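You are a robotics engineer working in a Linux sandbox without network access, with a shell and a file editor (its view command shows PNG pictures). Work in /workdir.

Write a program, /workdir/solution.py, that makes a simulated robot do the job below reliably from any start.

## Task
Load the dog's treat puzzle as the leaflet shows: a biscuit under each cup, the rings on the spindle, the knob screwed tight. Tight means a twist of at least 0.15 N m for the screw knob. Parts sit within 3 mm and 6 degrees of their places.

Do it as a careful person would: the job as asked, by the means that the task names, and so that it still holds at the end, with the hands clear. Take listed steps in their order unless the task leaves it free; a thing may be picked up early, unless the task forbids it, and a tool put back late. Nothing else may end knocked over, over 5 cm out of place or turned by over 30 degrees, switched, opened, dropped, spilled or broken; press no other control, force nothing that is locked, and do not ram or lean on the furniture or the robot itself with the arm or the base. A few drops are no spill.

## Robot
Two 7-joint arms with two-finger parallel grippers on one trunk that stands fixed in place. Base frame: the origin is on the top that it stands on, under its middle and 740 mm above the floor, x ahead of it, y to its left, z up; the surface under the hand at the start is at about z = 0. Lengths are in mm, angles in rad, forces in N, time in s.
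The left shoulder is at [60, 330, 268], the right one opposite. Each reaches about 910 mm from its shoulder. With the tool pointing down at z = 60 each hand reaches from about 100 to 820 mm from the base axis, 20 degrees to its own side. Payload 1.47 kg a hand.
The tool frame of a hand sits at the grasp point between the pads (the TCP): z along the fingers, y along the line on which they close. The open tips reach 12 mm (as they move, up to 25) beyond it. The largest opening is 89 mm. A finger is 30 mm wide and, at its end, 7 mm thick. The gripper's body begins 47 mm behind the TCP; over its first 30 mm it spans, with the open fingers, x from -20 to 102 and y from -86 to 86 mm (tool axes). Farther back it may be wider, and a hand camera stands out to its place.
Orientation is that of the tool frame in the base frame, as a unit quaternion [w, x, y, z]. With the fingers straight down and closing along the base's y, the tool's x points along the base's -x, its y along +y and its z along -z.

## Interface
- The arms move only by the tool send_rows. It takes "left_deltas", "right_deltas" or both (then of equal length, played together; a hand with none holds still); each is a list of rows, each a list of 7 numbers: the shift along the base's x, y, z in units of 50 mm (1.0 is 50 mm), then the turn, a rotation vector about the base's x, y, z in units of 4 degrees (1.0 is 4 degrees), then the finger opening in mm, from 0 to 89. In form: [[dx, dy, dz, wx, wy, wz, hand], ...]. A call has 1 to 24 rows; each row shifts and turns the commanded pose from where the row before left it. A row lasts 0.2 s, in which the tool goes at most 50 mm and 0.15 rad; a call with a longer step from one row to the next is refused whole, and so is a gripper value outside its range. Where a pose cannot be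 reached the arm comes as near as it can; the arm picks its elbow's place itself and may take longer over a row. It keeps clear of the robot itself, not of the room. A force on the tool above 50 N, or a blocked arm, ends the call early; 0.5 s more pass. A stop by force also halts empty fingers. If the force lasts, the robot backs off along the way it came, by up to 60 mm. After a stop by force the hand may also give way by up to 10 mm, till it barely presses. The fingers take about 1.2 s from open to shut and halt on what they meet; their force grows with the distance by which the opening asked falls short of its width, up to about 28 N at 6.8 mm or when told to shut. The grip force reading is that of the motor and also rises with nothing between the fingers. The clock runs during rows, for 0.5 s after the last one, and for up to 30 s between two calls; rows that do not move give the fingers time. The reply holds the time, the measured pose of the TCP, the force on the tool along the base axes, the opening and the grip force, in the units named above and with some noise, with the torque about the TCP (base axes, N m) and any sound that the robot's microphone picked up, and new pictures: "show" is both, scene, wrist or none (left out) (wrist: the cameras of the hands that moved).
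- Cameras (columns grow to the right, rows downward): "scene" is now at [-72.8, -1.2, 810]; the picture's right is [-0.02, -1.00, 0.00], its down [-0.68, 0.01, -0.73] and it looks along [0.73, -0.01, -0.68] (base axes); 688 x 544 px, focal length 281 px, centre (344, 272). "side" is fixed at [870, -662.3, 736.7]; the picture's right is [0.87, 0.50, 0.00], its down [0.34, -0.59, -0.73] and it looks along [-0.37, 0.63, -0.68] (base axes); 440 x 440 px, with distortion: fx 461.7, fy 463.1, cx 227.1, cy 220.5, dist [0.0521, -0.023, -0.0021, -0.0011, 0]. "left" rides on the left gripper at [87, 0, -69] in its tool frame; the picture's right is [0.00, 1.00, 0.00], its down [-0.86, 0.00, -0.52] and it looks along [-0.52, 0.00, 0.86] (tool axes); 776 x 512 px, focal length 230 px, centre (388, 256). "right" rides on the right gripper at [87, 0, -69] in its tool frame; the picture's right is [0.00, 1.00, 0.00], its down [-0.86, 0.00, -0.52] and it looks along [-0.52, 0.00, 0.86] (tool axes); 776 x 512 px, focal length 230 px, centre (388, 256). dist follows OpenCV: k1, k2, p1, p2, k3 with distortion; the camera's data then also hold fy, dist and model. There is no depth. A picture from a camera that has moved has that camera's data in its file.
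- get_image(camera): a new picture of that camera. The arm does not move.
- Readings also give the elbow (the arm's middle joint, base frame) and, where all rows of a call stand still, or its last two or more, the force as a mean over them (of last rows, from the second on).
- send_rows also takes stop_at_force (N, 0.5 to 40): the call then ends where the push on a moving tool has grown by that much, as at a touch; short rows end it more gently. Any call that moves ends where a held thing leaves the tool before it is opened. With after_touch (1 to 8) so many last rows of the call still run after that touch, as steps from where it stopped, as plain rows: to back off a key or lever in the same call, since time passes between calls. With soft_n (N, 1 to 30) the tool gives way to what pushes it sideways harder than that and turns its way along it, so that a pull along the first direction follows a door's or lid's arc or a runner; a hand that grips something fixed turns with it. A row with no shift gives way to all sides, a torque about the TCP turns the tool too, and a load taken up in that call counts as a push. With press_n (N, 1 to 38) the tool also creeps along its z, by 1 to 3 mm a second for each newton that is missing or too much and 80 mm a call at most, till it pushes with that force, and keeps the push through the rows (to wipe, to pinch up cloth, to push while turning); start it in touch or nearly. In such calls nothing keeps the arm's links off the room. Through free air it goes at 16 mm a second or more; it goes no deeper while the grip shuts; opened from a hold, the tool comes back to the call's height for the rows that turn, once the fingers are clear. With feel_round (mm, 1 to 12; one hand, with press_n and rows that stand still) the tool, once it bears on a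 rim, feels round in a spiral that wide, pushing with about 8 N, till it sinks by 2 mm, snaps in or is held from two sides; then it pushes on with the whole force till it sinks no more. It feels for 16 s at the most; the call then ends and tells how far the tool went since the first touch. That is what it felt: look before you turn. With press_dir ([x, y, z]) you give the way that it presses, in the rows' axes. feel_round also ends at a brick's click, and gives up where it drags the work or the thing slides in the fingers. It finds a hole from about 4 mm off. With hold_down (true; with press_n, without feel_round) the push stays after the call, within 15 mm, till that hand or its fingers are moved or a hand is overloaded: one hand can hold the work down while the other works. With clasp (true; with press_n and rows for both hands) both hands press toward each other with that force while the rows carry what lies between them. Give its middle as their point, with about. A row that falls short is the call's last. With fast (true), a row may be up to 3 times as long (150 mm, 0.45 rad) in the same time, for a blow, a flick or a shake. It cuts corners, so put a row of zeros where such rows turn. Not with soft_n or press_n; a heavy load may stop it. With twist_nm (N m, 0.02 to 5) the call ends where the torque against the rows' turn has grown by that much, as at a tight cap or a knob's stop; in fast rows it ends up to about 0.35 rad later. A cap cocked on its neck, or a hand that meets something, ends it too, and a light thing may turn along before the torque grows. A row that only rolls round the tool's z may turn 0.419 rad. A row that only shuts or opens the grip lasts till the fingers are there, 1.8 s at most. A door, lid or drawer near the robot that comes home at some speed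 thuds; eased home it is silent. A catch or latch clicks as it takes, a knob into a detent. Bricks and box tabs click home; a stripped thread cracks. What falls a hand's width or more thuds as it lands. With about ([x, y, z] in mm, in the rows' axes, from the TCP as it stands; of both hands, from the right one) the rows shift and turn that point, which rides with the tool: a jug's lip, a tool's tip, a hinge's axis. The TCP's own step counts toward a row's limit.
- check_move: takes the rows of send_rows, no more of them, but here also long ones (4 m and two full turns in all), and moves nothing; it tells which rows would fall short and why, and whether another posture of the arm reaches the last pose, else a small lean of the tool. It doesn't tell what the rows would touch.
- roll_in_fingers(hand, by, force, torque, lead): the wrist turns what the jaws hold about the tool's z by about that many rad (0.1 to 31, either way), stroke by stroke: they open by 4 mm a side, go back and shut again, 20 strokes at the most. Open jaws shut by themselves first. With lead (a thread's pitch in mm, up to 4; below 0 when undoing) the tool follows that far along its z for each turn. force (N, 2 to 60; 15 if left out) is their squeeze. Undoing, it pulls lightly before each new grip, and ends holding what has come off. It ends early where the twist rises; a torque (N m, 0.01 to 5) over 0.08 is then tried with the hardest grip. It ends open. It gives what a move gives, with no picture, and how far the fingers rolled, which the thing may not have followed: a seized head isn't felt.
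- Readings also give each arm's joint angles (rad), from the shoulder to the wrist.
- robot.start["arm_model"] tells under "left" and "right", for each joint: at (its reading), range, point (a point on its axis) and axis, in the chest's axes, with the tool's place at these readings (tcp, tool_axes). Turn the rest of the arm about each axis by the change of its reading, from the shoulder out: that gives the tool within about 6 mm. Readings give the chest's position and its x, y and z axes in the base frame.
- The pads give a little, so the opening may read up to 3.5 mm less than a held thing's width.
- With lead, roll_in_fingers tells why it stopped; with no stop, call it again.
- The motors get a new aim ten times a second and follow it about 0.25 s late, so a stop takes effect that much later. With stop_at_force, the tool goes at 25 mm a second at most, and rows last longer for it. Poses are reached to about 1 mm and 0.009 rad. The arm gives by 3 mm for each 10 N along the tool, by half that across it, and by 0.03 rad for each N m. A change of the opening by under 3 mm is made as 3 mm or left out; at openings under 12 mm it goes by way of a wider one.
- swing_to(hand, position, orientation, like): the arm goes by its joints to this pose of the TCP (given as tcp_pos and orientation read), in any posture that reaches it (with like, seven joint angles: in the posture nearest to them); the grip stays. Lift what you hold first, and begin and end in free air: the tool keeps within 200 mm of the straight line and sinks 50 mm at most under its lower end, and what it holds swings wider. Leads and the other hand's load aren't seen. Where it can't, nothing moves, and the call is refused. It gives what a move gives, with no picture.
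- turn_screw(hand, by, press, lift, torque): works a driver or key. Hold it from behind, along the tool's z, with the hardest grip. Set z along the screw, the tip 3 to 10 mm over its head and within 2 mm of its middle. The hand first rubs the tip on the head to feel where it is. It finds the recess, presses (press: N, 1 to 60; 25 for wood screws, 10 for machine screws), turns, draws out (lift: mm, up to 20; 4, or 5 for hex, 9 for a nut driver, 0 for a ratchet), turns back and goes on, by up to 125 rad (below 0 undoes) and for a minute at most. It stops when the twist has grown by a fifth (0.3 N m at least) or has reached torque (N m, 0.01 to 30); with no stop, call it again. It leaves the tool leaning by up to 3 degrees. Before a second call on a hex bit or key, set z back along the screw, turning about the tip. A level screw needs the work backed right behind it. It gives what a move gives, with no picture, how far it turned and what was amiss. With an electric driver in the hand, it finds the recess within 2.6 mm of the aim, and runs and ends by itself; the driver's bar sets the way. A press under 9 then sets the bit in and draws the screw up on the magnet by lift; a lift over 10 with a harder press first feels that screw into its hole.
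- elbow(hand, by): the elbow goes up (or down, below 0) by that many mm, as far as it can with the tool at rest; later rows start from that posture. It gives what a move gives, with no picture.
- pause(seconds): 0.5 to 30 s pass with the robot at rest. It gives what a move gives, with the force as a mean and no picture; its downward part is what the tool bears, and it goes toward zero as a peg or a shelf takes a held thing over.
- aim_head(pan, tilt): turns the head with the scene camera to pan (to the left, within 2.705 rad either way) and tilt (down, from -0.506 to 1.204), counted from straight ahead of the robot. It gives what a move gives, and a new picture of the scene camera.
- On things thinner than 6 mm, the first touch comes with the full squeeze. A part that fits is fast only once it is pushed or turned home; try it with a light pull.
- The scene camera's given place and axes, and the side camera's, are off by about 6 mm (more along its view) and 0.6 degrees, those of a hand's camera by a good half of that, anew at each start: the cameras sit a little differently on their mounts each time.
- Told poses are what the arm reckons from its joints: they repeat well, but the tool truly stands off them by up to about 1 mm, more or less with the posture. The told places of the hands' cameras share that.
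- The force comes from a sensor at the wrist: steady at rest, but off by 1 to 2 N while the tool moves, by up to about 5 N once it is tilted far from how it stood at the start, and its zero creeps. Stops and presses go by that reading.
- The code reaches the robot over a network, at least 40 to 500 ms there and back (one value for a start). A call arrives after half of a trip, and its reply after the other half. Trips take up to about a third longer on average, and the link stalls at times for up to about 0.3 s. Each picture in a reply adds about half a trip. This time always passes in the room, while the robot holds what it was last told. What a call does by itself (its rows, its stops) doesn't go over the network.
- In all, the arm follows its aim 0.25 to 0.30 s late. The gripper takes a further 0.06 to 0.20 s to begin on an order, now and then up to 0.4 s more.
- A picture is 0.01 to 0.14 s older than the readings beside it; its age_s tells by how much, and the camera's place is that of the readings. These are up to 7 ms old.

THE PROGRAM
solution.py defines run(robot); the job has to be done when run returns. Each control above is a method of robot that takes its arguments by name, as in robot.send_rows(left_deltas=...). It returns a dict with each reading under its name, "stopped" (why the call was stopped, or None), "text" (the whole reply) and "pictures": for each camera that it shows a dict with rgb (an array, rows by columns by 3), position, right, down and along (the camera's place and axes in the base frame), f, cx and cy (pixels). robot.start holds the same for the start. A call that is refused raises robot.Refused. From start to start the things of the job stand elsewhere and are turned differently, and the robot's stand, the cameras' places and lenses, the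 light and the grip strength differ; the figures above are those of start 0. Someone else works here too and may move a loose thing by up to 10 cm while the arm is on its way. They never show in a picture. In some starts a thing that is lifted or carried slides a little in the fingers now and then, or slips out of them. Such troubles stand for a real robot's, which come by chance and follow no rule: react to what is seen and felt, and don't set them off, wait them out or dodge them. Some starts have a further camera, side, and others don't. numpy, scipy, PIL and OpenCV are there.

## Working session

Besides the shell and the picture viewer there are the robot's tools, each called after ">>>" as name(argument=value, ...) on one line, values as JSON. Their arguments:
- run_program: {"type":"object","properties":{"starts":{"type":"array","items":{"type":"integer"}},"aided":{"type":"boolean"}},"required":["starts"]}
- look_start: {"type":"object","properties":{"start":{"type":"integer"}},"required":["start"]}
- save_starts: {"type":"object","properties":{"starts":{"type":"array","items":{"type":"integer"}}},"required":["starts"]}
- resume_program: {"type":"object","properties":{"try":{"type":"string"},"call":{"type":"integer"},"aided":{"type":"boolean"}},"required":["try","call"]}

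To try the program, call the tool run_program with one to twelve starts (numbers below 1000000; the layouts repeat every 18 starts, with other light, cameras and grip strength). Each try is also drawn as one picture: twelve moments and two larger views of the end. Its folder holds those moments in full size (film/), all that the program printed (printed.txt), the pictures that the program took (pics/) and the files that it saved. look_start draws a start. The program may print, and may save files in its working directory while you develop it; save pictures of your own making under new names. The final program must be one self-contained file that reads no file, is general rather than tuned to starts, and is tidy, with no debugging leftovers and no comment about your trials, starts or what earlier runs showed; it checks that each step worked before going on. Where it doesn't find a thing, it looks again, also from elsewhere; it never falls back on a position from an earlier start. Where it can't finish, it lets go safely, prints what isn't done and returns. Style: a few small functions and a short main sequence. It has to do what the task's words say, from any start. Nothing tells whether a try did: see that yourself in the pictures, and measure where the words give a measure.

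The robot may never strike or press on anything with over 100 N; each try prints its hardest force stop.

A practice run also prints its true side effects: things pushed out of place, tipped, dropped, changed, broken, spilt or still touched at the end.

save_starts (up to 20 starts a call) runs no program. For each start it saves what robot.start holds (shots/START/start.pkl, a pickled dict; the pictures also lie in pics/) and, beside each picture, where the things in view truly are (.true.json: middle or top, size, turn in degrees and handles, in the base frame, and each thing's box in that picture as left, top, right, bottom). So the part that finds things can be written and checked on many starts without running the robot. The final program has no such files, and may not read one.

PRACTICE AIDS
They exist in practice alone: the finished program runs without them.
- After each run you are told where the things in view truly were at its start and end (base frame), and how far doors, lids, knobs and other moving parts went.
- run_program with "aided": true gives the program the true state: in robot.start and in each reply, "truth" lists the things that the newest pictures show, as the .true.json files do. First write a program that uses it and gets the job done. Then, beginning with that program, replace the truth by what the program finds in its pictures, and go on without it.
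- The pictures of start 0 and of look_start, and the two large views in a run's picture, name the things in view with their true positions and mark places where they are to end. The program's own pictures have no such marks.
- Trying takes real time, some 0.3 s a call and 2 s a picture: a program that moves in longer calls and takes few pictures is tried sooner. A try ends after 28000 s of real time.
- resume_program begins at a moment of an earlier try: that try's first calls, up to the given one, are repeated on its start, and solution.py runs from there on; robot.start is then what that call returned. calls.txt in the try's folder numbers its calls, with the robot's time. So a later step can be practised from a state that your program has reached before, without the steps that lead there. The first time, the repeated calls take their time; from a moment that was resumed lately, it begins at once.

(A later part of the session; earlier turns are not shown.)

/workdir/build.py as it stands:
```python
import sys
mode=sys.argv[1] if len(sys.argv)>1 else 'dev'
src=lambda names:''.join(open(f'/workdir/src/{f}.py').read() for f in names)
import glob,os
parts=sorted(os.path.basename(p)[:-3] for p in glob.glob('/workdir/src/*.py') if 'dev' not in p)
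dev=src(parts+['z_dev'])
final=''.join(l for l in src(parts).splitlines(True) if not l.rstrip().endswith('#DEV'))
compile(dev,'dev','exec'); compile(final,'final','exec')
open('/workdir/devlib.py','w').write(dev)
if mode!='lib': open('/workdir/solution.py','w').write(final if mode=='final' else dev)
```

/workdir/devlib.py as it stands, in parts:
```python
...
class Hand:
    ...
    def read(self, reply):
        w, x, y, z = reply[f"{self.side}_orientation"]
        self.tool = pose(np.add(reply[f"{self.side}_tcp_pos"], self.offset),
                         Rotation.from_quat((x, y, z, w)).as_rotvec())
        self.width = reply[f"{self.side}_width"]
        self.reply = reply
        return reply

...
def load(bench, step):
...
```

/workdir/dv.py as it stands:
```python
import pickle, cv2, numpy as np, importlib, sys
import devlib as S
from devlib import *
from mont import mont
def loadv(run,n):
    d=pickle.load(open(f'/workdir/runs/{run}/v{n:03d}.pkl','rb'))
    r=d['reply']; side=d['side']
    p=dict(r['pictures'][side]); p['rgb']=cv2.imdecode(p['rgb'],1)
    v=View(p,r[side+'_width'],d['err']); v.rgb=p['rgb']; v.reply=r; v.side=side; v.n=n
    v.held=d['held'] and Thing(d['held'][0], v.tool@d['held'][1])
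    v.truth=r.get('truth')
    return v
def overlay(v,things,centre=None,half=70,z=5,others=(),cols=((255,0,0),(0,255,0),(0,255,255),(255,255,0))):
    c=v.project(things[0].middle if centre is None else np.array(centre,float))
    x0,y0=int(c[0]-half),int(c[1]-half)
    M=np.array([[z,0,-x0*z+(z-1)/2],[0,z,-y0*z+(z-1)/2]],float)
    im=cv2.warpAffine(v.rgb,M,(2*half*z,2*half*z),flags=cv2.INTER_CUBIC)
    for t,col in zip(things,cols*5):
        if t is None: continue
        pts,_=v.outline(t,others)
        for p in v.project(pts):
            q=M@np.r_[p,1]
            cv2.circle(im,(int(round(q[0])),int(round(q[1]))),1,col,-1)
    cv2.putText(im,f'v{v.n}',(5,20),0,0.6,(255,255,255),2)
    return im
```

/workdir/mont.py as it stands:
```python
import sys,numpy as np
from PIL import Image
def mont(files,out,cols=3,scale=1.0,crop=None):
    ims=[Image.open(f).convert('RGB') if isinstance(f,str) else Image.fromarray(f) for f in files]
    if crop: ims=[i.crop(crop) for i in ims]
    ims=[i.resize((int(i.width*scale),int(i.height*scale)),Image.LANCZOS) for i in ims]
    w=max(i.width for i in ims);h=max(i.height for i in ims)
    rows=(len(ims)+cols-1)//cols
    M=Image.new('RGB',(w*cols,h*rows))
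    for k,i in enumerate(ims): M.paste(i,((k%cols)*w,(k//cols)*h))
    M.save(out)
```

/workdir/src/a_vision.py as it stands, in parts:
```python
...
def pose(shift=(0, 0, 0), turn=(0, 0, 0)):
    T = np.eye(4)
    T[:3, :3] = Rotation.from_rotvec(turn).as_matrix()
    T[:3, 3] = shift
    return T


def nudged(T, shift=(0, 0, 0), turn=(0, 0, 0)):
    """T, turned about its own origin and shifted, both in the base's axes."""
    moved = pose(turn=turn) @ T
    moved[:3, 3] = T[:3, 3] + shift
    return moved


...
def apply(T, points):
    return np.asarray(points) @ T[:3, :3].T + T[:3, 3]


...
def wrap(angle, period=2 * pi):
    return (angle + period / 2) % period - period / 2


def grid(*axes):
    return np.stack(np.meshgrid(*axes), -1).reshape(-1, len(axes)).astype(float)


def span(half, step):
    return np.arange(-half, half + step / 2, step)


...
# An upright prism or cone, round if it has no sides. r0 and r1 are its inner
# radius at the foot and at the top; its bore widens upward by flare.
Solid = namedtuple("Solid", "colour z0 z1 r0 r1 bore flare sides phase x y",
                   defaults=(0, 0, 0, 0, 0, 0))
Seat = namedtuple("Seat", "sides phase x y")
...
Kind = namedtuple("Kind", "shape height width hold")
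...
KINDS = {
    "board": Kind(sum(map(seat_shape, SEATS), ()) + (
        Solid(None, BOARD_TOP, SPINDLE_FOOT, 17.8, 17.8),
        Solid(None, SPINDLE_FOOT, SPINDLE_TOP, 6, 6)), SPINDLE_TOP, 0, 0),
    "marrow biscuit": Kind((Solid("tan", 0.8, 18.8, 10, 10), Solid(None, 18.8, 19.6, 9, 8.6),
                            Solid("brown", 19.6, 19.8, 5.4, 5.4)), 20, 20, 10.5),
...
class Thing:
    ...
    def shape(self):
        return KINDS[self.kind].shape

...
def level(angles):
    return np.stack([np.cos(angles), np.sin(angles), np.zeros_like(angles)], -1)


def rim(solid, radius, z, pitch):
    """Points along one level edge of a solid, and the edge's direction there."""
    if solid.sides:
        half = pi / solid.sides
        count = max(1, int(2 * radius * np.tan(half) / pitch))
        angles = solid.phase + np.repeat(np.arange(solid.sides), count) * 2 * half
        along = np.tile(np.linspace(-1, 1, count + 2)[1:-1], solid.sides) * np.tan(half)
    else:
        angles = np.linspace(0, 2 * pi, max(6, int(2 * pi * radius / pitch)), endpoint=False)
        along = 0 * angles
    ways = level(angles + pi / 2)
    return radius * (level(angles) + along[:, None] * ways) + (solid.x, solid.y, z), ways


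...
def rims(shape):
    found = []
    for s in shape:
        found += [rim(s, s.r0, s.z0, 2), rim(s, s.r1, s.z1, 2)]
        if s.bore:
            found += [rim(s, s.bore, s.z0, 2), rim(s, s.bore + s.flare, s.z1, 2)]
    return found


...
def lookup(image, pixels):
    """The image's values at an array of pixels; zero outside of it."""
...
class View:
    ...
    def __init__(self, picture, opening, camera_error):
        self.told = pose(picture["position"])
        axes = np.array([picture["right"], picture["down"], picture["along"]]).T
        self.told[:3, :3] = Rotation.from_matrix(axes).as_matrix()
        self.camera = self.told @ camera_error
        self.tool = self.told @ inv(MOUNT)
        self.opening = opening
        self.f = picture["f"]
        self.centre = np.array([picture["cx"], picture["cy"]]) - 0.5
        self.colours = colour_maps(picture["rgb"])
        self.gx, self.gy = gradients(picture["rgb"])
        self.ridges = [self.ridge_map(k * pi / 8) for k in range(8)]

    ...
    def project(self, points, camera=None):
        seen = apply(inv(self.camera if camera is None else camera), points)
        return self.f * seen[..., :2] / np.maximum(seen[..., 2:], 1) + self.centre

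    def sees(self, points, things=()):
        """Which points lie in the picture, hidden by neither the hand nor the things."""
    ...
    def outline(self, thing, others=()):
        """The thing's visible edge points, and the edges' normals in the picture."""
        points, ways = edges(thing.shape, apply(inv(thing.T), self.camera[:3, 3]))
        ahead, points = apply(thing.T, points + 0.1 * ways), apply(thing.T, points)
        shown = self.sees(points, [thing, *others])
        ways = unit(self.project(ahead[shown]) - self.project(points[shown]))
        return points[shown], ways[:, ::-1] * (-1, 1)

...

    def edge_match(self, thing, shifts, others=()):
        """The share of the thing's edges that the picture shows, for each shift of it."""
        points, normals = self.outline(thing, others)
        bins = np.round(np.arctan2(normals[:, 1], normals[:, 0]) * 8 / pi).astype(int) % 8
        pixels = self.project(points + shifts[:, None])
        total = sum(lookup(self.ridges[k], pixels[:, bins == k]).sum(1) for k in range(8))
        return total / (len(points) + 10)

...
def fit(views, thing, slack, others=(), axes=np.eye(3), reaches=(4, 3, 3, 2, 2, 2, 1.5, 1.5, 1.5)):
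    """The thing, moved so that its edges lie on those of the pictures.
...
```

```bash
cd /workdir && ls runs runs/007_start9 | head -80 && ls shots | head -40 && cat slides.py t_marrow.py && python3 -c "
import json
d=json.load(open('shots/9/pics/000_scene.true.json'))
print(json.dumps(d)[:3000])"
```

```text
runs:
002_start0
003_start2
005_start2
006_start2
007_start0
007_start1
007_start10
007_start11
007_start12
007_start3
007_start4
007_start5
007_start6
007_start7
007_start8
007_start9
008_start3
009_start3
010_start9
011_start9
012_start9

runs/007_start9:
calls.txt
film
film.png
pics
printed.txt
solution.py
v001.pkl
v002.pkl
v003.pkl
v004.pkl
v005.pkl
v006.pkl
v007.pkl
v008.pkl
v009.pkl
v010.pkl
v011.pkl
v012.pkl
v013.pkl
v014.pkl
v015.pkl
v016.pkl
v017.pkl
v018.pkl
v019.pkl
v020.pkl
v021.pkl
v022.pkl
v023.pkl
v024.pkl
v025.pkl
v026.pkl
v027.pkl
v028.pkl
v029.pkl
v030.pkl
v031.pkl
v032.pkl
v033.pkl
v034.pkl
v035.pkl
v036.pkl
v037.pkl
v038.pkl
v039.pkl
v040.pkl
v041.pkl
v042.pkl
v043.pkl
v044.pkl
v045.pkl
v046.pkl
v047.pkl
v048.pkl
v049.pkl
v050.pkl
0
1
10
11
12
13
14
15
16
17
18
19
2
20
21
22
23
24
25
26
27
28
29
3
30
31
32
33
34
35
4
5
6
7
8
9
import re,glob,sys,numpy as np
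for f in sorted(glob.glob(f'/workdir/runs/{sys.argv[1]}*/printed.txt')):
    first=None
    for l in open(f):
        if l.startswith('STEP'): kind=' '.join(l.split()[1:3]); first=None; shown=0; ins=0
        if 'insert gap' in l or 'stop stopped' in l: ins=1
        if l.startswith('  grip'): ins=0
        m=re.search(r'held (v\d+).*TRUE \[(.*)\] tilt (\d+)',l)
        if m:
            t=np.array(m[2].split(),float); tilt=int(m[3])
            if first is None: first=(t,tilt)
            elif (np.abs(t-first[0]).max()>2 or abs(tilt-first[1])>2) and not shown and not ins:
                shown=1; print(f.split('/')[3],kind,first,l.strip())
from dv import *
import glob,re,sys
rows=[]
for d in sorted(glob.glob('runs/007_*')):
    run=d[5:]; txt=open(d+'/printed.txt').read()
    by={}
    for m in re.finditer(r'cand v(\d+) marrow biscuit \[(.*?)\] ([\d.]+)',txt): by.setdefault(int(m[1]),[]).append((np.array(m[2].split(),float),float(m[3]),'cand'))
    for m in re.finditer(r'STEP marrow[^\n]*\n(?:(?!STEP).*\n)*?  pre v(\d+) \[(.*?)\].* like ([\d.]+)',txt): by.setdefault(int(m[1]),[]).append((np.array(m[2].split(),float),float(m[3]),'pre'))
    for m in re.finditer(r'STEP marrow[^\n]*\n(?:(?!STEP).*\n)*?  check v(\d+) .* like ([\d.]+)',txt): by.setdefault(int(m[1]),[]).append((None,float(m[2]),'check'))
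    for n,c in list(by.items())[:16]:
        v=loadv(run,n); T=np.array([t['centre'] for t in v.truth if t['name']=='marrow biscuit']+[[0,0,0]])-(0,0,10)
        for p,l,k in c:
            if p is None:
                p=T[norm(T[:,:2]-v.tool[:2,3],axis=1).argmin()]; p=fit([v],Thing('marrow biscuit',pose(p)),(2,2,1,.1,.1,1)).T[:3,3]
            t=Thing('marrow biscuit',pose(p)); true=norm(T-p,axis=1).min()<4.5
            rows.append((k,true,l,v.likeness(t),run,n))
for k in ('cand','pre','check'):
    for true in (True,False):
        R=[r for r in rows if r[0]==k and r[1]==true]
        if R: print(k,true,len(R),'old',np.percentile([r[2] for r in R],[0,5,50,95,100]).round(2),'new',np.percentile([r[3] for r in R],[0,5,50,95,100]).round(2),[(r[4][4:],r[5],round(r[3],2)) for r in sorted(R,key=lambda r:r[3]*(1 if true else -1))[:5]])
{"time_s": 0.0, "things": [{"name": "puzzle board", "centre": [473.0, -93.0, 46.0], "size": [300.0, 170.0, 91.0], "yaw": 171.0, "tilt": 0, "foot_top_z": [0.0, 91.0], "box": [341, 236, 402, 318]}, {"name": "marrow biscuit", "centre": [532.0, -428.0, 14.0], "size": [20.0, 20.0, 20.0], "yaw": 93.0, "tilt": 0, "foot_top_z": [4.0, 24.0], "box": [468, 256, 476, 264]}, {"name": "red puzzle cup", "centre": [426.0, 89.0, 24.0], "size": [39.0, 39.0, 48.0], "yaw": 172.0, "tilt": 0, "foot_top_z": [0.0, 48.0], "box": [310, 275, 323, 291]}, {"name": "marrow biscuit", "centre": [529.0, -378.0, 14.0], "size": [20.0, 20.0, 20.0], "yaw": 93.0, "tilt": 0, "foot_top_z": [4.0, 24.0], "box": [454, 257, 462, 265]}, {"name": "yellow puzzle cup", "centre": [467.0, 241.0, 28.0], "size": [39.0, 39.0, 48.0], "yaw": 114.0, "tilt": 0, "foot_top_z": [4.0, 52.0], "box": [262, 263, 279, 280]}, {"name": "marrow biscuit", "centre": [526.0, -329.0, 14.0], "size": [20.0, 20.0, 20.0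], "yaw": 93.0, "tilt": 0, "foot_top_z": [4.0, 24.0], "box": [439, 257, 447, 265]}, {"name": "green puzzle cup", "centre": [462.0, 306.0, 28.0], "size": [45.0, 39.0, 48.0], "yaw": 79.0, "tilt": 0, "foot_top_z": [4.0, 52.0], "box": [243, 264, 258, 280]}, {"name": "marrow biscuit", "centre": [523.0, -279.0, 14.0], "size": [20.0, 20.0, 20.0], "yaw": 93.0, "tilt": 0, "foot_top_z": [4.0, 24.0], "box": [425, 258, 432, 266]}, {"name": "blue puzzle cup", "centre": [455.0, 369.0, 28.0], "size": [46.0, 44.0, 48.0], "yaw": 119.0, "tilt": 0, "foot_top_z": [4.0, 52.0], "box": [222, 265, 239, 281]}, {"name": "ring biscuit", "centre": [458.0, -398.0, 10.0], "size": [42.0, 42.0, 12.0], "yaw": 93.0, "tilt": 0, "foot_top_z": [4.0, 16.0], "box": [461, 273, 475, 285]}, {"name": "chew ring", "centre": [456.0, 163.0, 10.0], "size": [50.0, 50.0, 12.0], "yaw": 8.0, "tilt": 0, "foot_top_z": [4.0, 16.0], "box": [287, 269, 302, 282]}, {"name": "ring biscuit", "centre": [453.0, -318.0, 10.0], "size": [42.0, 42.0, 12.0], "yaw": 93.0, "tilt": 0, "foot_top_z": [4.0, 16.0], "box": [436, 273, 451, 286]}, {"name": "chew ring", "centre": [541.0, 273.0, 10.0], "size": [50.0, 50.0, 12.0], "yaw": 94.0, "tilt": 0, "foot_top_z": [4.0, 16.0], "box": [257, 248, 273, 262]}, {"name": "screw knob", "centre": [535.0, 359.0, 18.0], "size": [36.0, 36.0, 28.0], "yaw": 94.0, "tilt": 0, "foot_top_z": [4.0, 32.0], "box": [233, 249, 245, 261]}, {"name": "treat tray", "centre": [487.0, -356.0, 7.0], "size": [240.0, 170.0, 14.0], "yaw": 93.0, "tilt": 0, "foot_top_z": [0.0, 14.0], "box": [413, 250, 497, 296]}, {"name": "leaflet", "centre": [197.0, -62.0, 133.0], "size": [420.0, 193.0, 265.0], "yaw": 89.0, "tilt": 0, "foot_top_z": [0.0, 265.0], "box": [267, 322, 486, 397]}]}
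```

View /workdir/start0/pics/000_side.png

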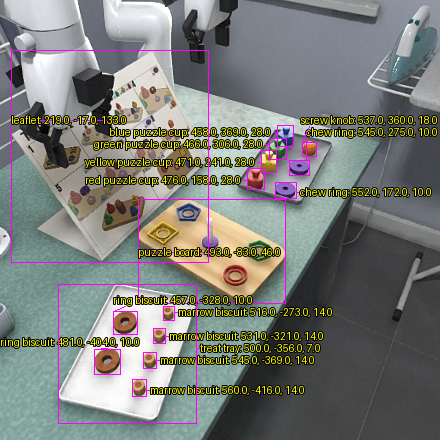

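```bash
cd /workdir && cat > t_show.py <<'E'
from dv import *
ims=[]
for run,n in (('007_start9',5),('007_start9',10),('007_start4',5),('007_start4',10),('007_start7',5),('007_start7',10)):
    v=loadv(run,n); ims.append(v.rgb); print(run,n,v.side,v.tool[:3,3],[(t['name'],t['centre'],t['yaw']) for t in v.truth if 'tray' in t['name']])
mont(ims,'view/a.png',2,0.9)
E
python3 t_show.py; nproc; free -g | head -2
```

```text
007_start9 5 left [439.77 304.62 199.93] [('parts tray', [504.0, 277.0, 7.0], 94.0), ('treat tray', [487.0, -356.0, 7.0], 93.0)]
007_start9 10 right [ 440.36 -347.06  200.41] [('treat tray', [487.0, -356.0, 7.0], 93.0), ('parts tray', [504.0, 277.0, 7.0], 94.0)]
007_start4 5 left [440.35 303.74 200.56] [('parts tray', [476.0, 272.0, 7.0], 87.0), ('treat tray', [510.0, -355.0, 7.0], 90.0)]
007_start4 10 right [ 439.54 -346.74  199.72] [('treat tray', [510.0, -355.0, 7.0], 90.0), ('parts tray', [476.0, 272.0, 7.0], 87.0)]
007_start7 5 left [440.02 302.76 199.9 ] [('parts tray', [554.0, 224.0, 7.0], 88.0), ('treat tray', [585.0, -399.0, 7.0], 88.0)]
007_start7 10 right [ 440.43 -347.04  199.94] [('treat tray', [585.0, -399.0, 7.0], 88.0), ('parts tray', [554.0, 224.0, 7.0], 88.0)]
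2
               total        used        free      shared  buff/cache   available
Mem:               3           0           3           0           0           3
```

View /workdir/view/a.png

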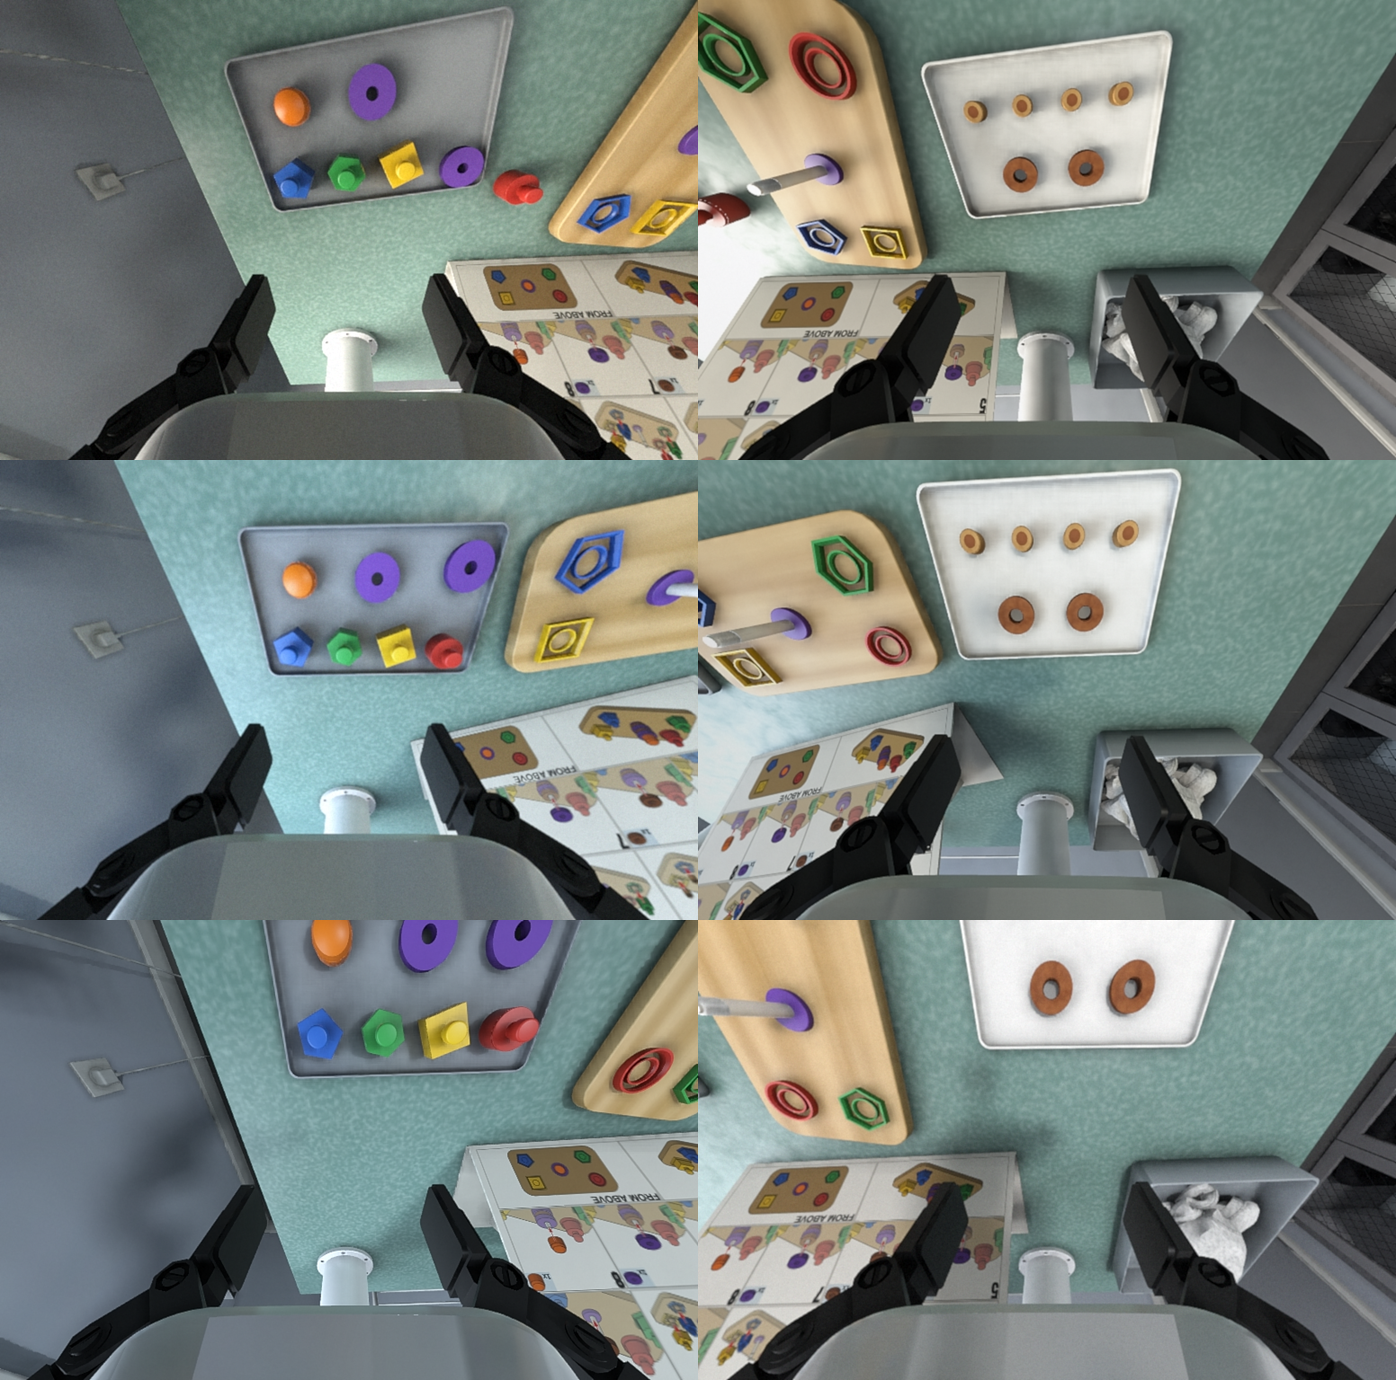

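```bash
cd /workdir && cat runs/008_start3/printed.txt | cut -c1-200 | head -50; echo ----; cat runs/009_start3/printed.txt | cut -c1-200 | head -50; python3 - <<'E'
import re,glob,numpy as np
W={};H={};T={}
for f in sorted(glob.glob('runs/007_*/printed.txt')):
    for l in open(f):
        if l.startswith('STEP'): kind=l.split()[2] if 'cup' in l else ' '.join(l.split()[1:3]); ins=0
        if 'insert gap' in l: ins=1
        if l.startswith('  grip'): W.setdefault(kind,[]).append(float(l.split()[1])); first=1
        m=re.search(r'held (v\d+) \[(.*?)\] \[(.*?)\] like ([\d.]+).*TRUE \[(.*)\] tilt (\d+)',l)
        if m and not ins:
            H.setdefault((kind,first),[]).append(np.r_[np.array(m[2].split(),float),np.array(m[3].split(),float),float(m[4]),np.array(m[5].split(),float),int(m[6])]); first=0
np.set_printoptions(precision=2,suppress=True,linewidth=200)
for k,w in W.items(): print(k,np.percentile(w,[0,10,50,90,100]))
for k,h in sorted(H.items()):
    h=np.array(h); print(k,len(h)); print('  med',np.median(h,0)); print('  p5 ',np.percentile(h,5,0)); print('  p95',np.percentile(h,95,0))
E
```

```text
[486.1, -376.9, 39.0] 34.3
23 (23.1, 0.1) (23.1, 0.1) (23.1, 0.1)
22 (22.4, 0.1) (22.4, 0.0) (22.4, 0.0)
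21 (21.1, 0.1) (21.1, 0.0) (21.1, 0.0)
20.5 (20.5, 0.0) (20.5, 0.0) (20.5, 0.3)
20 (20.5, 0.1) (20.5, 0.0) (20.5, 0.0)
19.7 (19.6, 1.2) (19.6, 1.1) (19.6, 1.3)
19.4 (20.0, 0.4) (20.0, 0.0) (20.0, 0.0)
19 (19.6, 2.2) (19.6, 2.2) (19.6, 2.4)
18.5 (19.6, 2.5) (19.6, 2.6) (19.6, 2.9)
18 (19.6, 4.5) (19.6, 4.7) (19.6, 4.9)
17 (19.6, 6.0) (19.6, 6.2) (19.6, 5.1)
20.5 (20.0, 0.1) (20.0, 0.0) (20.0, 0.1)
20 (20.0, 0.1) (20.0, 0.0) (20.0, 0.0)
19.5 (19.6, 1.0) (19.6, 1.3) (19.6, 1.1)
small 20.5 20.9 0.2 []
small 20 20.9 0.2 []
small 19.5 20.9 0.0 []
small 19 20.9 0.1 []
----
17 (19.6, 5.8) (19.6, 5.4) (19.6, 5.3) []
16.5 (19.6, 7.7) (19.6, 7.6) (19.6, 7.4) []
16 (19.6, 8.1) (19.6, 8.8) (19.6, 8.1) []
15.5 (19.6, 10.7) (19.6, 11.3) (19.6, 11.2) []
15 (19.6, 12.8) (19.6, 13.2) (19.6, 13.9) []
14.5 (19.6, 12.7) (19.6, 13.4) (19.6, 13.7) []
14 (19.1, 16.2) (19.1, 15.9) (19.1, 16.4) []
13.5 (19.1, 16.5) (19.1, 16.2) (19.1, 16.3) []
13 (19.1, 16.6) (19.1, 15.6) (19.1, 15.4) []
12.5 (19.1, 16.4) (19.1, 16.2) (19.1, 16.3) []
12 (18.5, 16.2) (18.5, 15.5) (18.5, 16.1) []
19.5 (19.6, 0.1) (19.6, 0.1) (19.6, 0.1) []
19 (19.1, 0.4) (19.1, 0.5) (19.1, 0.1) []
18 (18.7, 1.9) (18.7, 1.5) (18.7, 2.3) []
marrow biscuit [16.7 17.3 18.4 19.2 19.6]
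cup [19.5 19.6 19.6 20.  20.1]
ring biscuit [36.1  37.38 39.6  40.58 40.7 ]
chew ring [45.6  46.4  46.7  47.04 48.8 ]
screw knob [35.2  35.32 35.75 36.04 36.1 ]
('chew ring', 0) 35
  med [-0.01 -0.09 -0.21 -0.02  0.24  0.    0.59 -1.33  0.12 -0.76  0.  ]
  p5  [-0.01 -0.15 -0.94 -0.07 -0.82 -0.    0.47 -2.86 -2.37 -1.34  0.  ]
  p95 [0.   0.15 0.33 0.03 1.07 0.01 0.63 1.34 1.26 1.21 8.  ]
('chew ring', 1) 13
  med [-0.01 -0.04  0.01 -0.03  0.26  0.    0.56 -0.95  0.13 -0.72  0.  ]
  p5  [-0.01 -0.16 -0.55 -0.08 -0.53 -0.    0.48 -2.3  -2.18 -1.08  0.  ]
  p95 [ 0.    0.1   0.32  0.05  0.84  0.01  0.63  0.43  0.86 -0.12  0.  ]
('marrow biscuit', 0) 99
  med [ 0.    0.05 -0.24  0.    0.03  0.    0.43 -0.65 -0.25 -0.13  0.  ]
  p5  [-0.01 -0.17 -0.96 -0.05 -0.42 -0.01  0.3  -1.74 -0.91 -0.97  0.  ]
  p95 [0.   0.24 0.89 0.05 0.47 0.   0.53 0.4  0.52 1.37 1.  ]
('marrow biscuit', 1) 43
  med [ 0.    0.03 -0.25 -0.01  0.22  0.    0.45 -0.74 -0.04 -0.09  0.  ]
  p5  [-0.01 -0.14 -0.87 -0.07 -0.37 -0.01  0.36 -1.85 -0.85 -0.94  0.  ]
  p95 [-0.    0.2   0.63  0.04  0.68  0.01  0.56  0.08  0.91  0.75  0.  ]
('ring biscuit', 0) 34
  med [ 0.   -0.1   0.58 -0.01  1.9   0.    0.48 -0.61 -0.57 -0.04  0.  ]
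  p5  [-0.01 -0.3  -1.14 -0.06 -1.12 -0.02  0.35 -1.36 -0.97 -0.46  0.  ]
  p95 [0.   0.06 0.98 0.05 2.45 0.02 0.55 0.38 0.39 0.67 0.  ]
('ring biscuit', 1) 14
  med [-0.01 -0.07 -0.16 -0.01  1.35  0.    0.43 -0.96 -0.28 -0.01  0.  ]
  p5  [-0.01 -0.18 -1.84 -0.04 -1.24 -0.01  0.32 -1.62 -0.94 -0.33  0.  ]
  p95 [-0.01  0.04  0.41  0.02  2.44  0.02  0.55  0.17  0.54  0.54  0.  ]
('screw knob', 0) 8
  med [ 0.   -0.1   0.29 -0.04  0.43  0.01  0.59 -0.74  0.15 -0.32  0.  ]
  p5  [-0.01 -0.21  0.19 -0.13  0.08  0.    0.55 -2.72 -0.4  -1.18  0.  ]
  p95 [ 0.    0.07  1.41 -0.01  0.79  0.02  0.66  1.15  0.98  0.1   0.65]
('screw knob', 1) 4
  med [ 0.   -0.05  0.23 -0.01  0.15  0.    0.4  -1.31 -0.13 -0.39  0.  ]
  p5  [-0.01 -0.21 -0.12 -0.05  0.1   0.    0.3  -2.7  -0.83 -1.05  0.  ]
  p95 [ 0.    0.    0.93 -0.01  0.28  0.01  0.56  0.31  0.35  0.14  0.  ]
```

```bash
cd /workdir && for f in runs/007_*/printed.txt; do echo $f; grep -B1 -A14 'not where it was' $f | grep -E 'pre|TROUBLE' | cut -c1-130 | head -4; done
```

```text
runs/007_start0/printed.txt
runs/007_start1/printed.txt
  pre v12 [488.48 -418.65 3.61] [0.11 -0.01 0.70] like 0.00
TROUBLE the marrow biscuit is not where it was
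  pre v14 [527.44 -273.63 3.39] [0.09 -0.02 0.29] like 0.69
runs/007_start10/printed.txt
  pre v55 [450.62 369.79 3.78] [0.06 0.05 0.60] like 0.00
TROUBLE the blue cup is not where it was
  pre v59 [485.61 320.08 3.47] [0.11 -0.14 0.93] like 0.72
runs/007_start11/printed.txt
runs/007_start12/printed.txt
runs/007_start3/printed.txt
  pre v18 [472.20 -426.75 4.61] [0.19 -0.08 1.36] like 0.00
TROUBLE the marrow biscuit is not where it was
  pre v20 [514.71 -283.06 4.08] [0.20 0.10 1.49] like 0.67
runs/007_start4/printed.txt
runs/007_start5/printed.txt
  pre v12 [588.61 -399.25 3.29] [0.05 -0.02 0.43] like 0.00
TROUBLE the marrow biscuit is not where it was
  pre v14 [586.88 -249.13 3.60] [0.01 0.14 0.58] like 0.67
runs/007_start6/printed.txt
  pre v18 [532.40 -293.12 3.10] [0.03 0.00 0.26] like 0.00
TROUBLE the marrow biscuit is not where it was
  pre v20 [553.65 -338.55 2.84] [-0.49 -0.67 -0.34] like 0.69
runs/007_start7/printed.txt
  pre v16 [627.32 -325.49 3.61] [0.13 0.02 1.17] like 0.00
TROUBLE the marrow biscuit is not where it was
  pre v18 [447.20 -120.04 23.79] [0.07 0.04 0.63] like 0.24
TROUBLE the marrow biscuit is not where it was
runs/007_start8/printed.txt
  pre v51 [405.66 -124.90 21.03] [-0.08 -0.06 -0.14] like 0.28
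TROUBLE the marrow biscuit is not where it was
runs/007_start9/printed.txt
```

```bash
cd /workdir && python3 - <<'E'
import re
p='src/a_vision.py'; s=open(p).read()
s=s.replace('''# radius at the foot and at the top; its bore widens upward by flare.
Solid = namedtuple("Solid", "colour z0 z1 r0 r1 bore flare sides phase x y",
                   defaults=(0, 0, 0, 0, 0, 0))''','''# radius at the foot and at the top; its bore widens upward by flare. A square
# one becomes an oblong by long, which is added to both its ends along x.
Solid = namedtuple("Solid", "colour z0 z1 r0 r1 bore flare sides phase x y long",
                   defaults=(0, 0, 0, 0, 0, 0, 0))''')
s=s.replace('''    "marrow biscuit": Kind(''','''    "parts tray": Kind((Solid(None, 13.5, 14, 85, 85, 82, sides=4, long=55),), 14, 0, 0),
    "treat tray": Kind((Solid(None, 13.5, 14, 85, 85, 82, sides=4, long=35),), 14, 0, 0),
    "marrow biscuit": Kind(''')
s=s.replace('''    return radius * (level(angles) + along[:, None] * ways) + (solid.x, solid.y, z), ways
''','''    points = (level(angles) + along[:, None] * ways) * (radius + solid.long, radius, 0)
    return points + (solid.x, solid.y, z), ways
''')
s=s.replace('''        found += [rim(s, s.r0, s.z0, 2), rim(s, s.r1, s.z1, 2)]
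        if s.bore:
            found += [rim(s, s.bore, s.z0, 2), rim(s, s.bore + s.flare, s.z1, 2)]
''','''        circles = [(s.r0, s.z0), (s.r1, s.z1), (s.bore, s.z0), (s.bore + s.flare, s.z1)]
        found += [rim(s, r, z, 6 if s.long else 2) for r, z in circles if r]
''')
s=s.replace('''        shown = self.sees(points, [thing, *others])''','''        shown = self.sees(points, others if "tray" in thing.kind else [thing, *others])''')
s+='''

def search_tray(view, kind, around, others):
    """The pose of a tray near a point, from the straight edges of its rim, or None."""
    shifts, scored = grid(span(100, 4), span(100, 4), [0]), []
    for yaw in np.arange(0, pi, radians(3)):
        T = pose((*around[:2], 0), (0, 0, yaw))
        score = view.edge_match(Thing(kind, T), shifts, every=3)
        scored.append((score.max(), Thing(kind, nudged(T, shifts[score.argmax()]))))
    rough = max(scored, key=lambda entry: entry[0])[1]
    return fit([view], rough, (4, 4, 0.5, 0.1, 0.1, 2), others, reaches=(6, 5, 4, 3, 3, 2, 2))
'''
s=s.replace('''    def edge_match(self, thing, shifts, others=()):''','''    def edge_match(self, thing, shifts, others=(), every=1):''')
s=s.replace('''        points, normals = self.outline(thing, others)
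        bins =''','''        points, normals = (a[::every] for a in self.outline(thing, others))
        bins =''')
open(p,'w').write(s)
E
python3 build.py lib
cat > t_tray.py <<'E'
from dv import *
import time
ims=[]
for st in (0,1,3,4,5,6,7,8,9,10,11,12):
    for n,kind in ((5,'parts tray'),(10,'treat tray')):
        v=loadv(f'007_start{st}',n)
        t=[t for t in v.truth if t['name']==kind][0]
        t0=time.time()
        tr=search_tray(v,kind,np.array(t['centre'])+(37,-45,0),[])
        yaw=np.degrees(np.arctan2(tr.T[1,0],tr.T[0,0]))
        print(st,kind,(tr.T[:3,3]-(*t['centre'][:2],0)).round(1),round(wrap(yaw-t['yaw'],180),1),v.edge_match(tr,np.zeros((1,3))).round(2),round(time.time()-t0,1))
        if st in (9,4): ims.append(overlay(v,[tr],half=170,z=2))
mont(ims,'view/a.png',2)
E
python3 t_tray.py
```

```text
0 parts tray [ 0.9 -0.2 -0. ] -0.1 [0.86] 0.8
0 treat tray [ 0.1 -0.7 -0.4] 0.2 [0.97] 0.9
1 parts tray [ 3.6  2.1 -0.6] -0.0 [0.84] 0.9
1 treat tray [ 1.7  0.6 -0.3] -0.1 [0.97] 1.2
3 parts tray [ 1.2  0.4 -0.4] -0.3 [0.89] 1.2
3 treat tray [-0.2 -0.1 -0.6] -0.5 [0.97] 1.2
4 parts tray [ 1.  -0.1 -1.4] 0.6 [0.93] 1.1
4 treat tray [ 2.  -2.1  2.3] -0.2 [0.82] 0.9
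5 parts tray [ 4.2 -0.7 -0.6] 0.8 [0.94] 0.8
5 treat tray [-0.2 -0.5 -0.7] -0.5 [0.96] 0.8
6 parts tray [ 5.2  2.  -0.3] 0.7 [0.91] 0.7
6 treat tray [3.  1.2 2.3] 0.0 [0.85] 0.8
7 parts tray [ 1.   0.7 -0.4] -0.4 [0.91] 0.7
7 treat tray [-1.   0.6 -0.8] -0.2 [0.96] 0.6
8 parts tray [ 3.3  1.6 -1.3] 1.1 [0.92] 0.8
8 treat tray [ 0.7  0.6 -0.6] 0.6 [0.97] 0.8
9 parts tray [ 1.3 -1.5 -0.6] -0.9 [0.9] 0.9
9 treat tray [ 0.6  0.1 -0.9] 0.3 [0.95] 1.0
10 parts tray [ 0.4  0.8 -0.5] 0.0 [0.91] 0.9
10 treat tray [-0.6  0.3 -0.4] -0.4 [0.97] 1.1
11 parts tray [ 2.1 -0.7 -0.1] 0.4 [0.94] 0.7
11 treat tray [-0.4 -0.1 -0.8] -0.3 [0.96] 0.7
12 parts tray [ 4.2  1.5 -0.3] -0.2 [0.92] 0.7
12 treat tray [ 0.6  0.7 -0.4] -0.1 [0.95] 0.7
```

View /workdir/view/a.png

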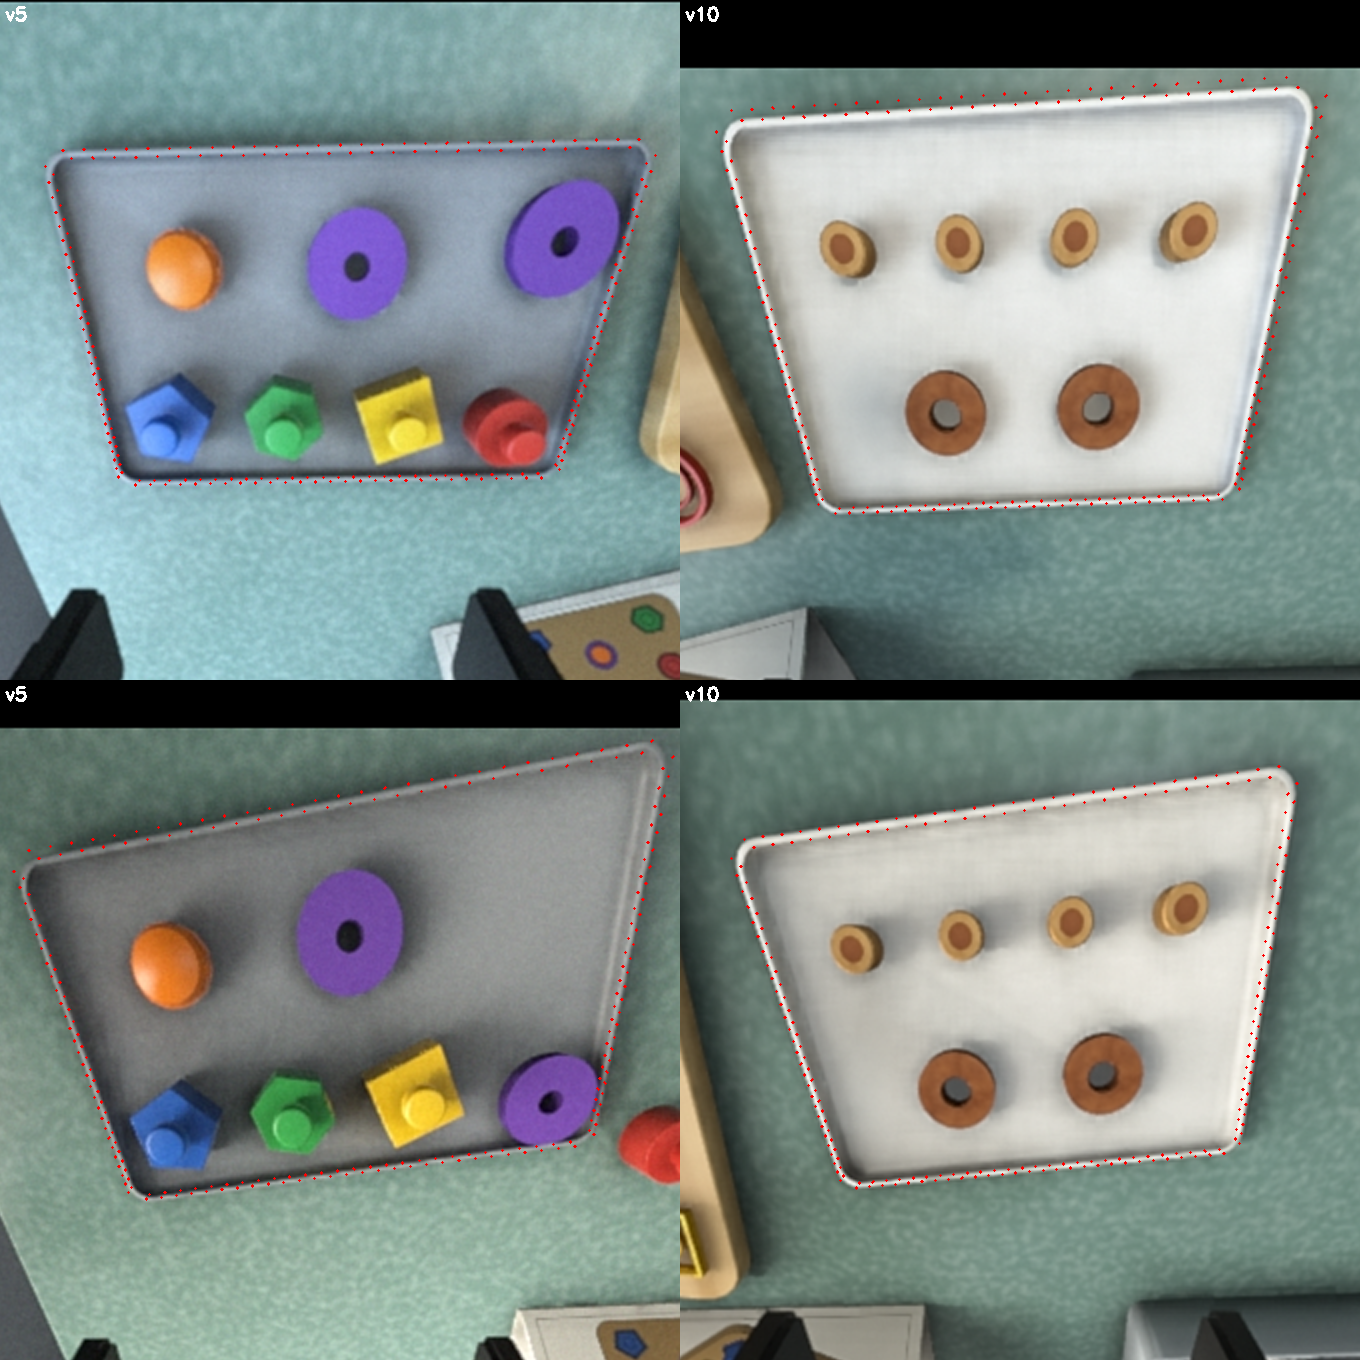

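```bash
cd /workdir && cat > t_tray2.py <<'E'
from dv import *
rows=[]
for st in (0,1,3,4,5,6,8,9,10,11,12):
    row=[]
    for n,kind,L in ((5,'parts tray',140),(10,'treat tray',120)):
        v=loadv(f'007_start{st}',n)
        t=[t for t in v.truth if t['name']==kind][0]
        T=pose((*t['centre'][:2],0),(0,0,radians(t['yaw'])))
        for (ax,half,oth) in ((0,L,85),(1,85,L)):
            for sg in (1,-1):
                d=np.arange(-12,6,0.125); a=np.linspace(-oth+25,oth-25,60)
                P=np.zeros((len(a),len(d),3)); P[...,ax]=sg*(half+d); P[...,1-ax]=a[:,None]; P[...,2]=13
                im=lookup(v.rgb,v.project(apply(T,P))).copy()
                im[:6,96]=(255,0,0); im[-6:,96]=(255,0,0); im[:6,72]=(0,0,255); im[-6:,72]=(0,0,255)
                row.append(np.pad(im,((2,2),(2,2),(0,0))))
    rows.append(np.hstack(row))
from PIL import Image
Image.fromarray(np.vstack(rows)).save('view/a.png')
E
python3 t_tray2.py
```

```text
(no output)
```

View /workdir/view/a.png

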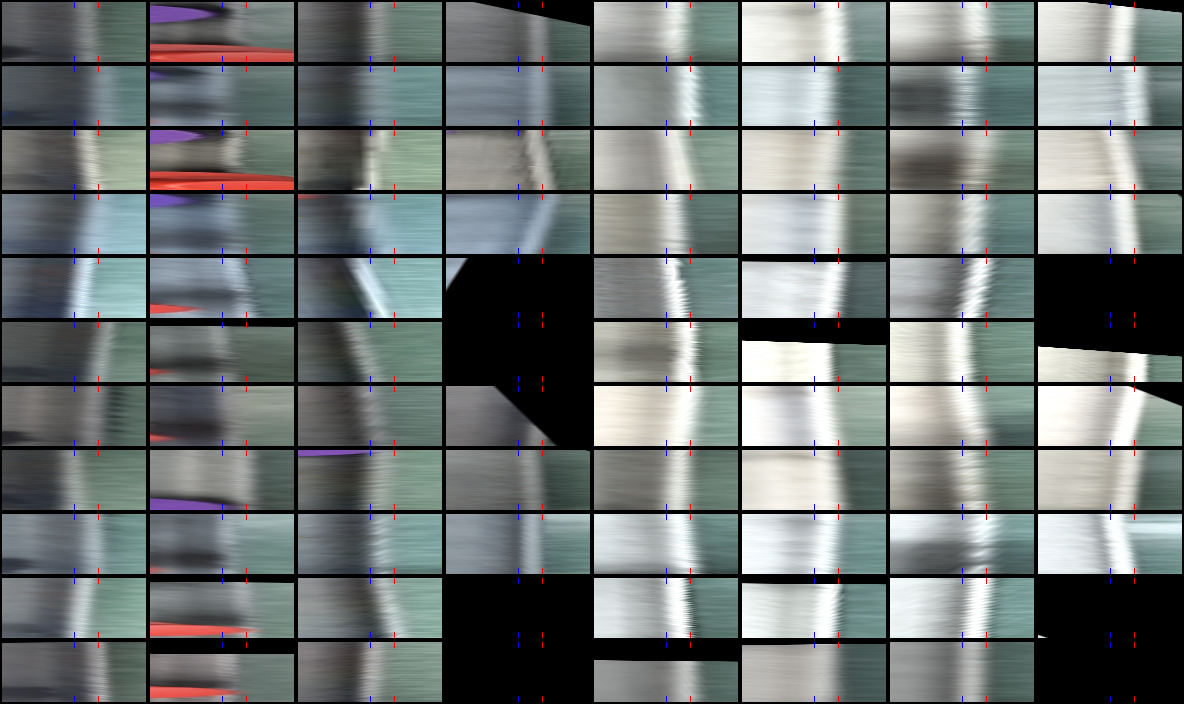

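```bash
cd /workdir && python3 - <<'E'
p='src/a_vision.py'; s=open(p).read()
s=s.replace('Solid(None, 13.5, 14, 85, 85, 82, sides=4','Solid(None, 13, 13.5, 84.6, 84.6, 82, sides=4')
i=s.index('def search_tray')
s=s[:i]+'''def search_tray(view, kind, around):
    """The pose of a tray near a point, by the bright line of its rim."""
    wall = KINDS[kind].shape[0]
    inner, crest, outer = (rim(wall, wall.r0 - inset, wall.z1, 10)[0] for inset in (4.3, 1.3, -1.7))

    def crispness(T, shifts):
        a, b, c = (lookup(view.grey, view.project(apply(T, p) + shifts[:, None]))
                   for p in (inner, crest, outer))
        return (np.clip(b - a, -0.1, 0.1) + np.clip(b - c, -0.05, 0.05)).mean(1) * (a * c > 0).mean(1)

    T = pose((*around[:2], 0))
    for yaws, shifts in ((span(90, 3), grid(span(100, 4), span(100, 4), [0])),
                         (span(3, 0.5), grid(span(7, 0.7), span(7, 0.7), [0]))):
        turns = [nudged(T, turn=(0, 0, yaw)) for yaw in radians(yaws)]
        coarse = len(yaws) > 20
        scores = np.array([view.edge_match(Thing(kind, T), shifts, every=3) if coarse else crispness(T, shifts) for T in turns])
        turn, shift = np.unravel_index(scores.argmax(), scores.shape)
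        T = nudged(turns[turn], shifts[shift])
    return Thing(kind, T)
'''
s=s.replace('''        self.gx, self.gy = gradients''','''        self.grey = picture["rgb"].mean(2).astype(np.float32) / 255
        self.gx, self.gy = gradients''')
open(p,'w').write(s)
E
python3 build.py lib; sed -i 's/(37,-45,0),\[\])/(37,-45,0))/' t_tray.py; python3 t_tray.py
```

```text
Traceback (most recent call last):
  File "/workdir/t_tray.py", line 9, in <module>
    tr=search_tray(v,kind,np.array(t['centre'])+(37,-45,0))
  File "/workdir/devlib.py", line 428, in search_tray
    scores = np.array([view.edge_match(Thing(kind, T), shifts, every=3) if coarse else crispness(T, shifts) for T in turns])
                                                                                       ~~~~~~~~~^^^^^^^^^^^
  File "/workdir/devlib.py", line 421, in crispness
    return (np.clip(b - a, -0.1, 0.1) + np.clip(b - c, -0.05, 0.05)).mean(1) * (a * c > 0).mean(1)
                                                ~~^~~
ValueError: operands could not be broadcast together with shapes (441,64) (441,68) 
```

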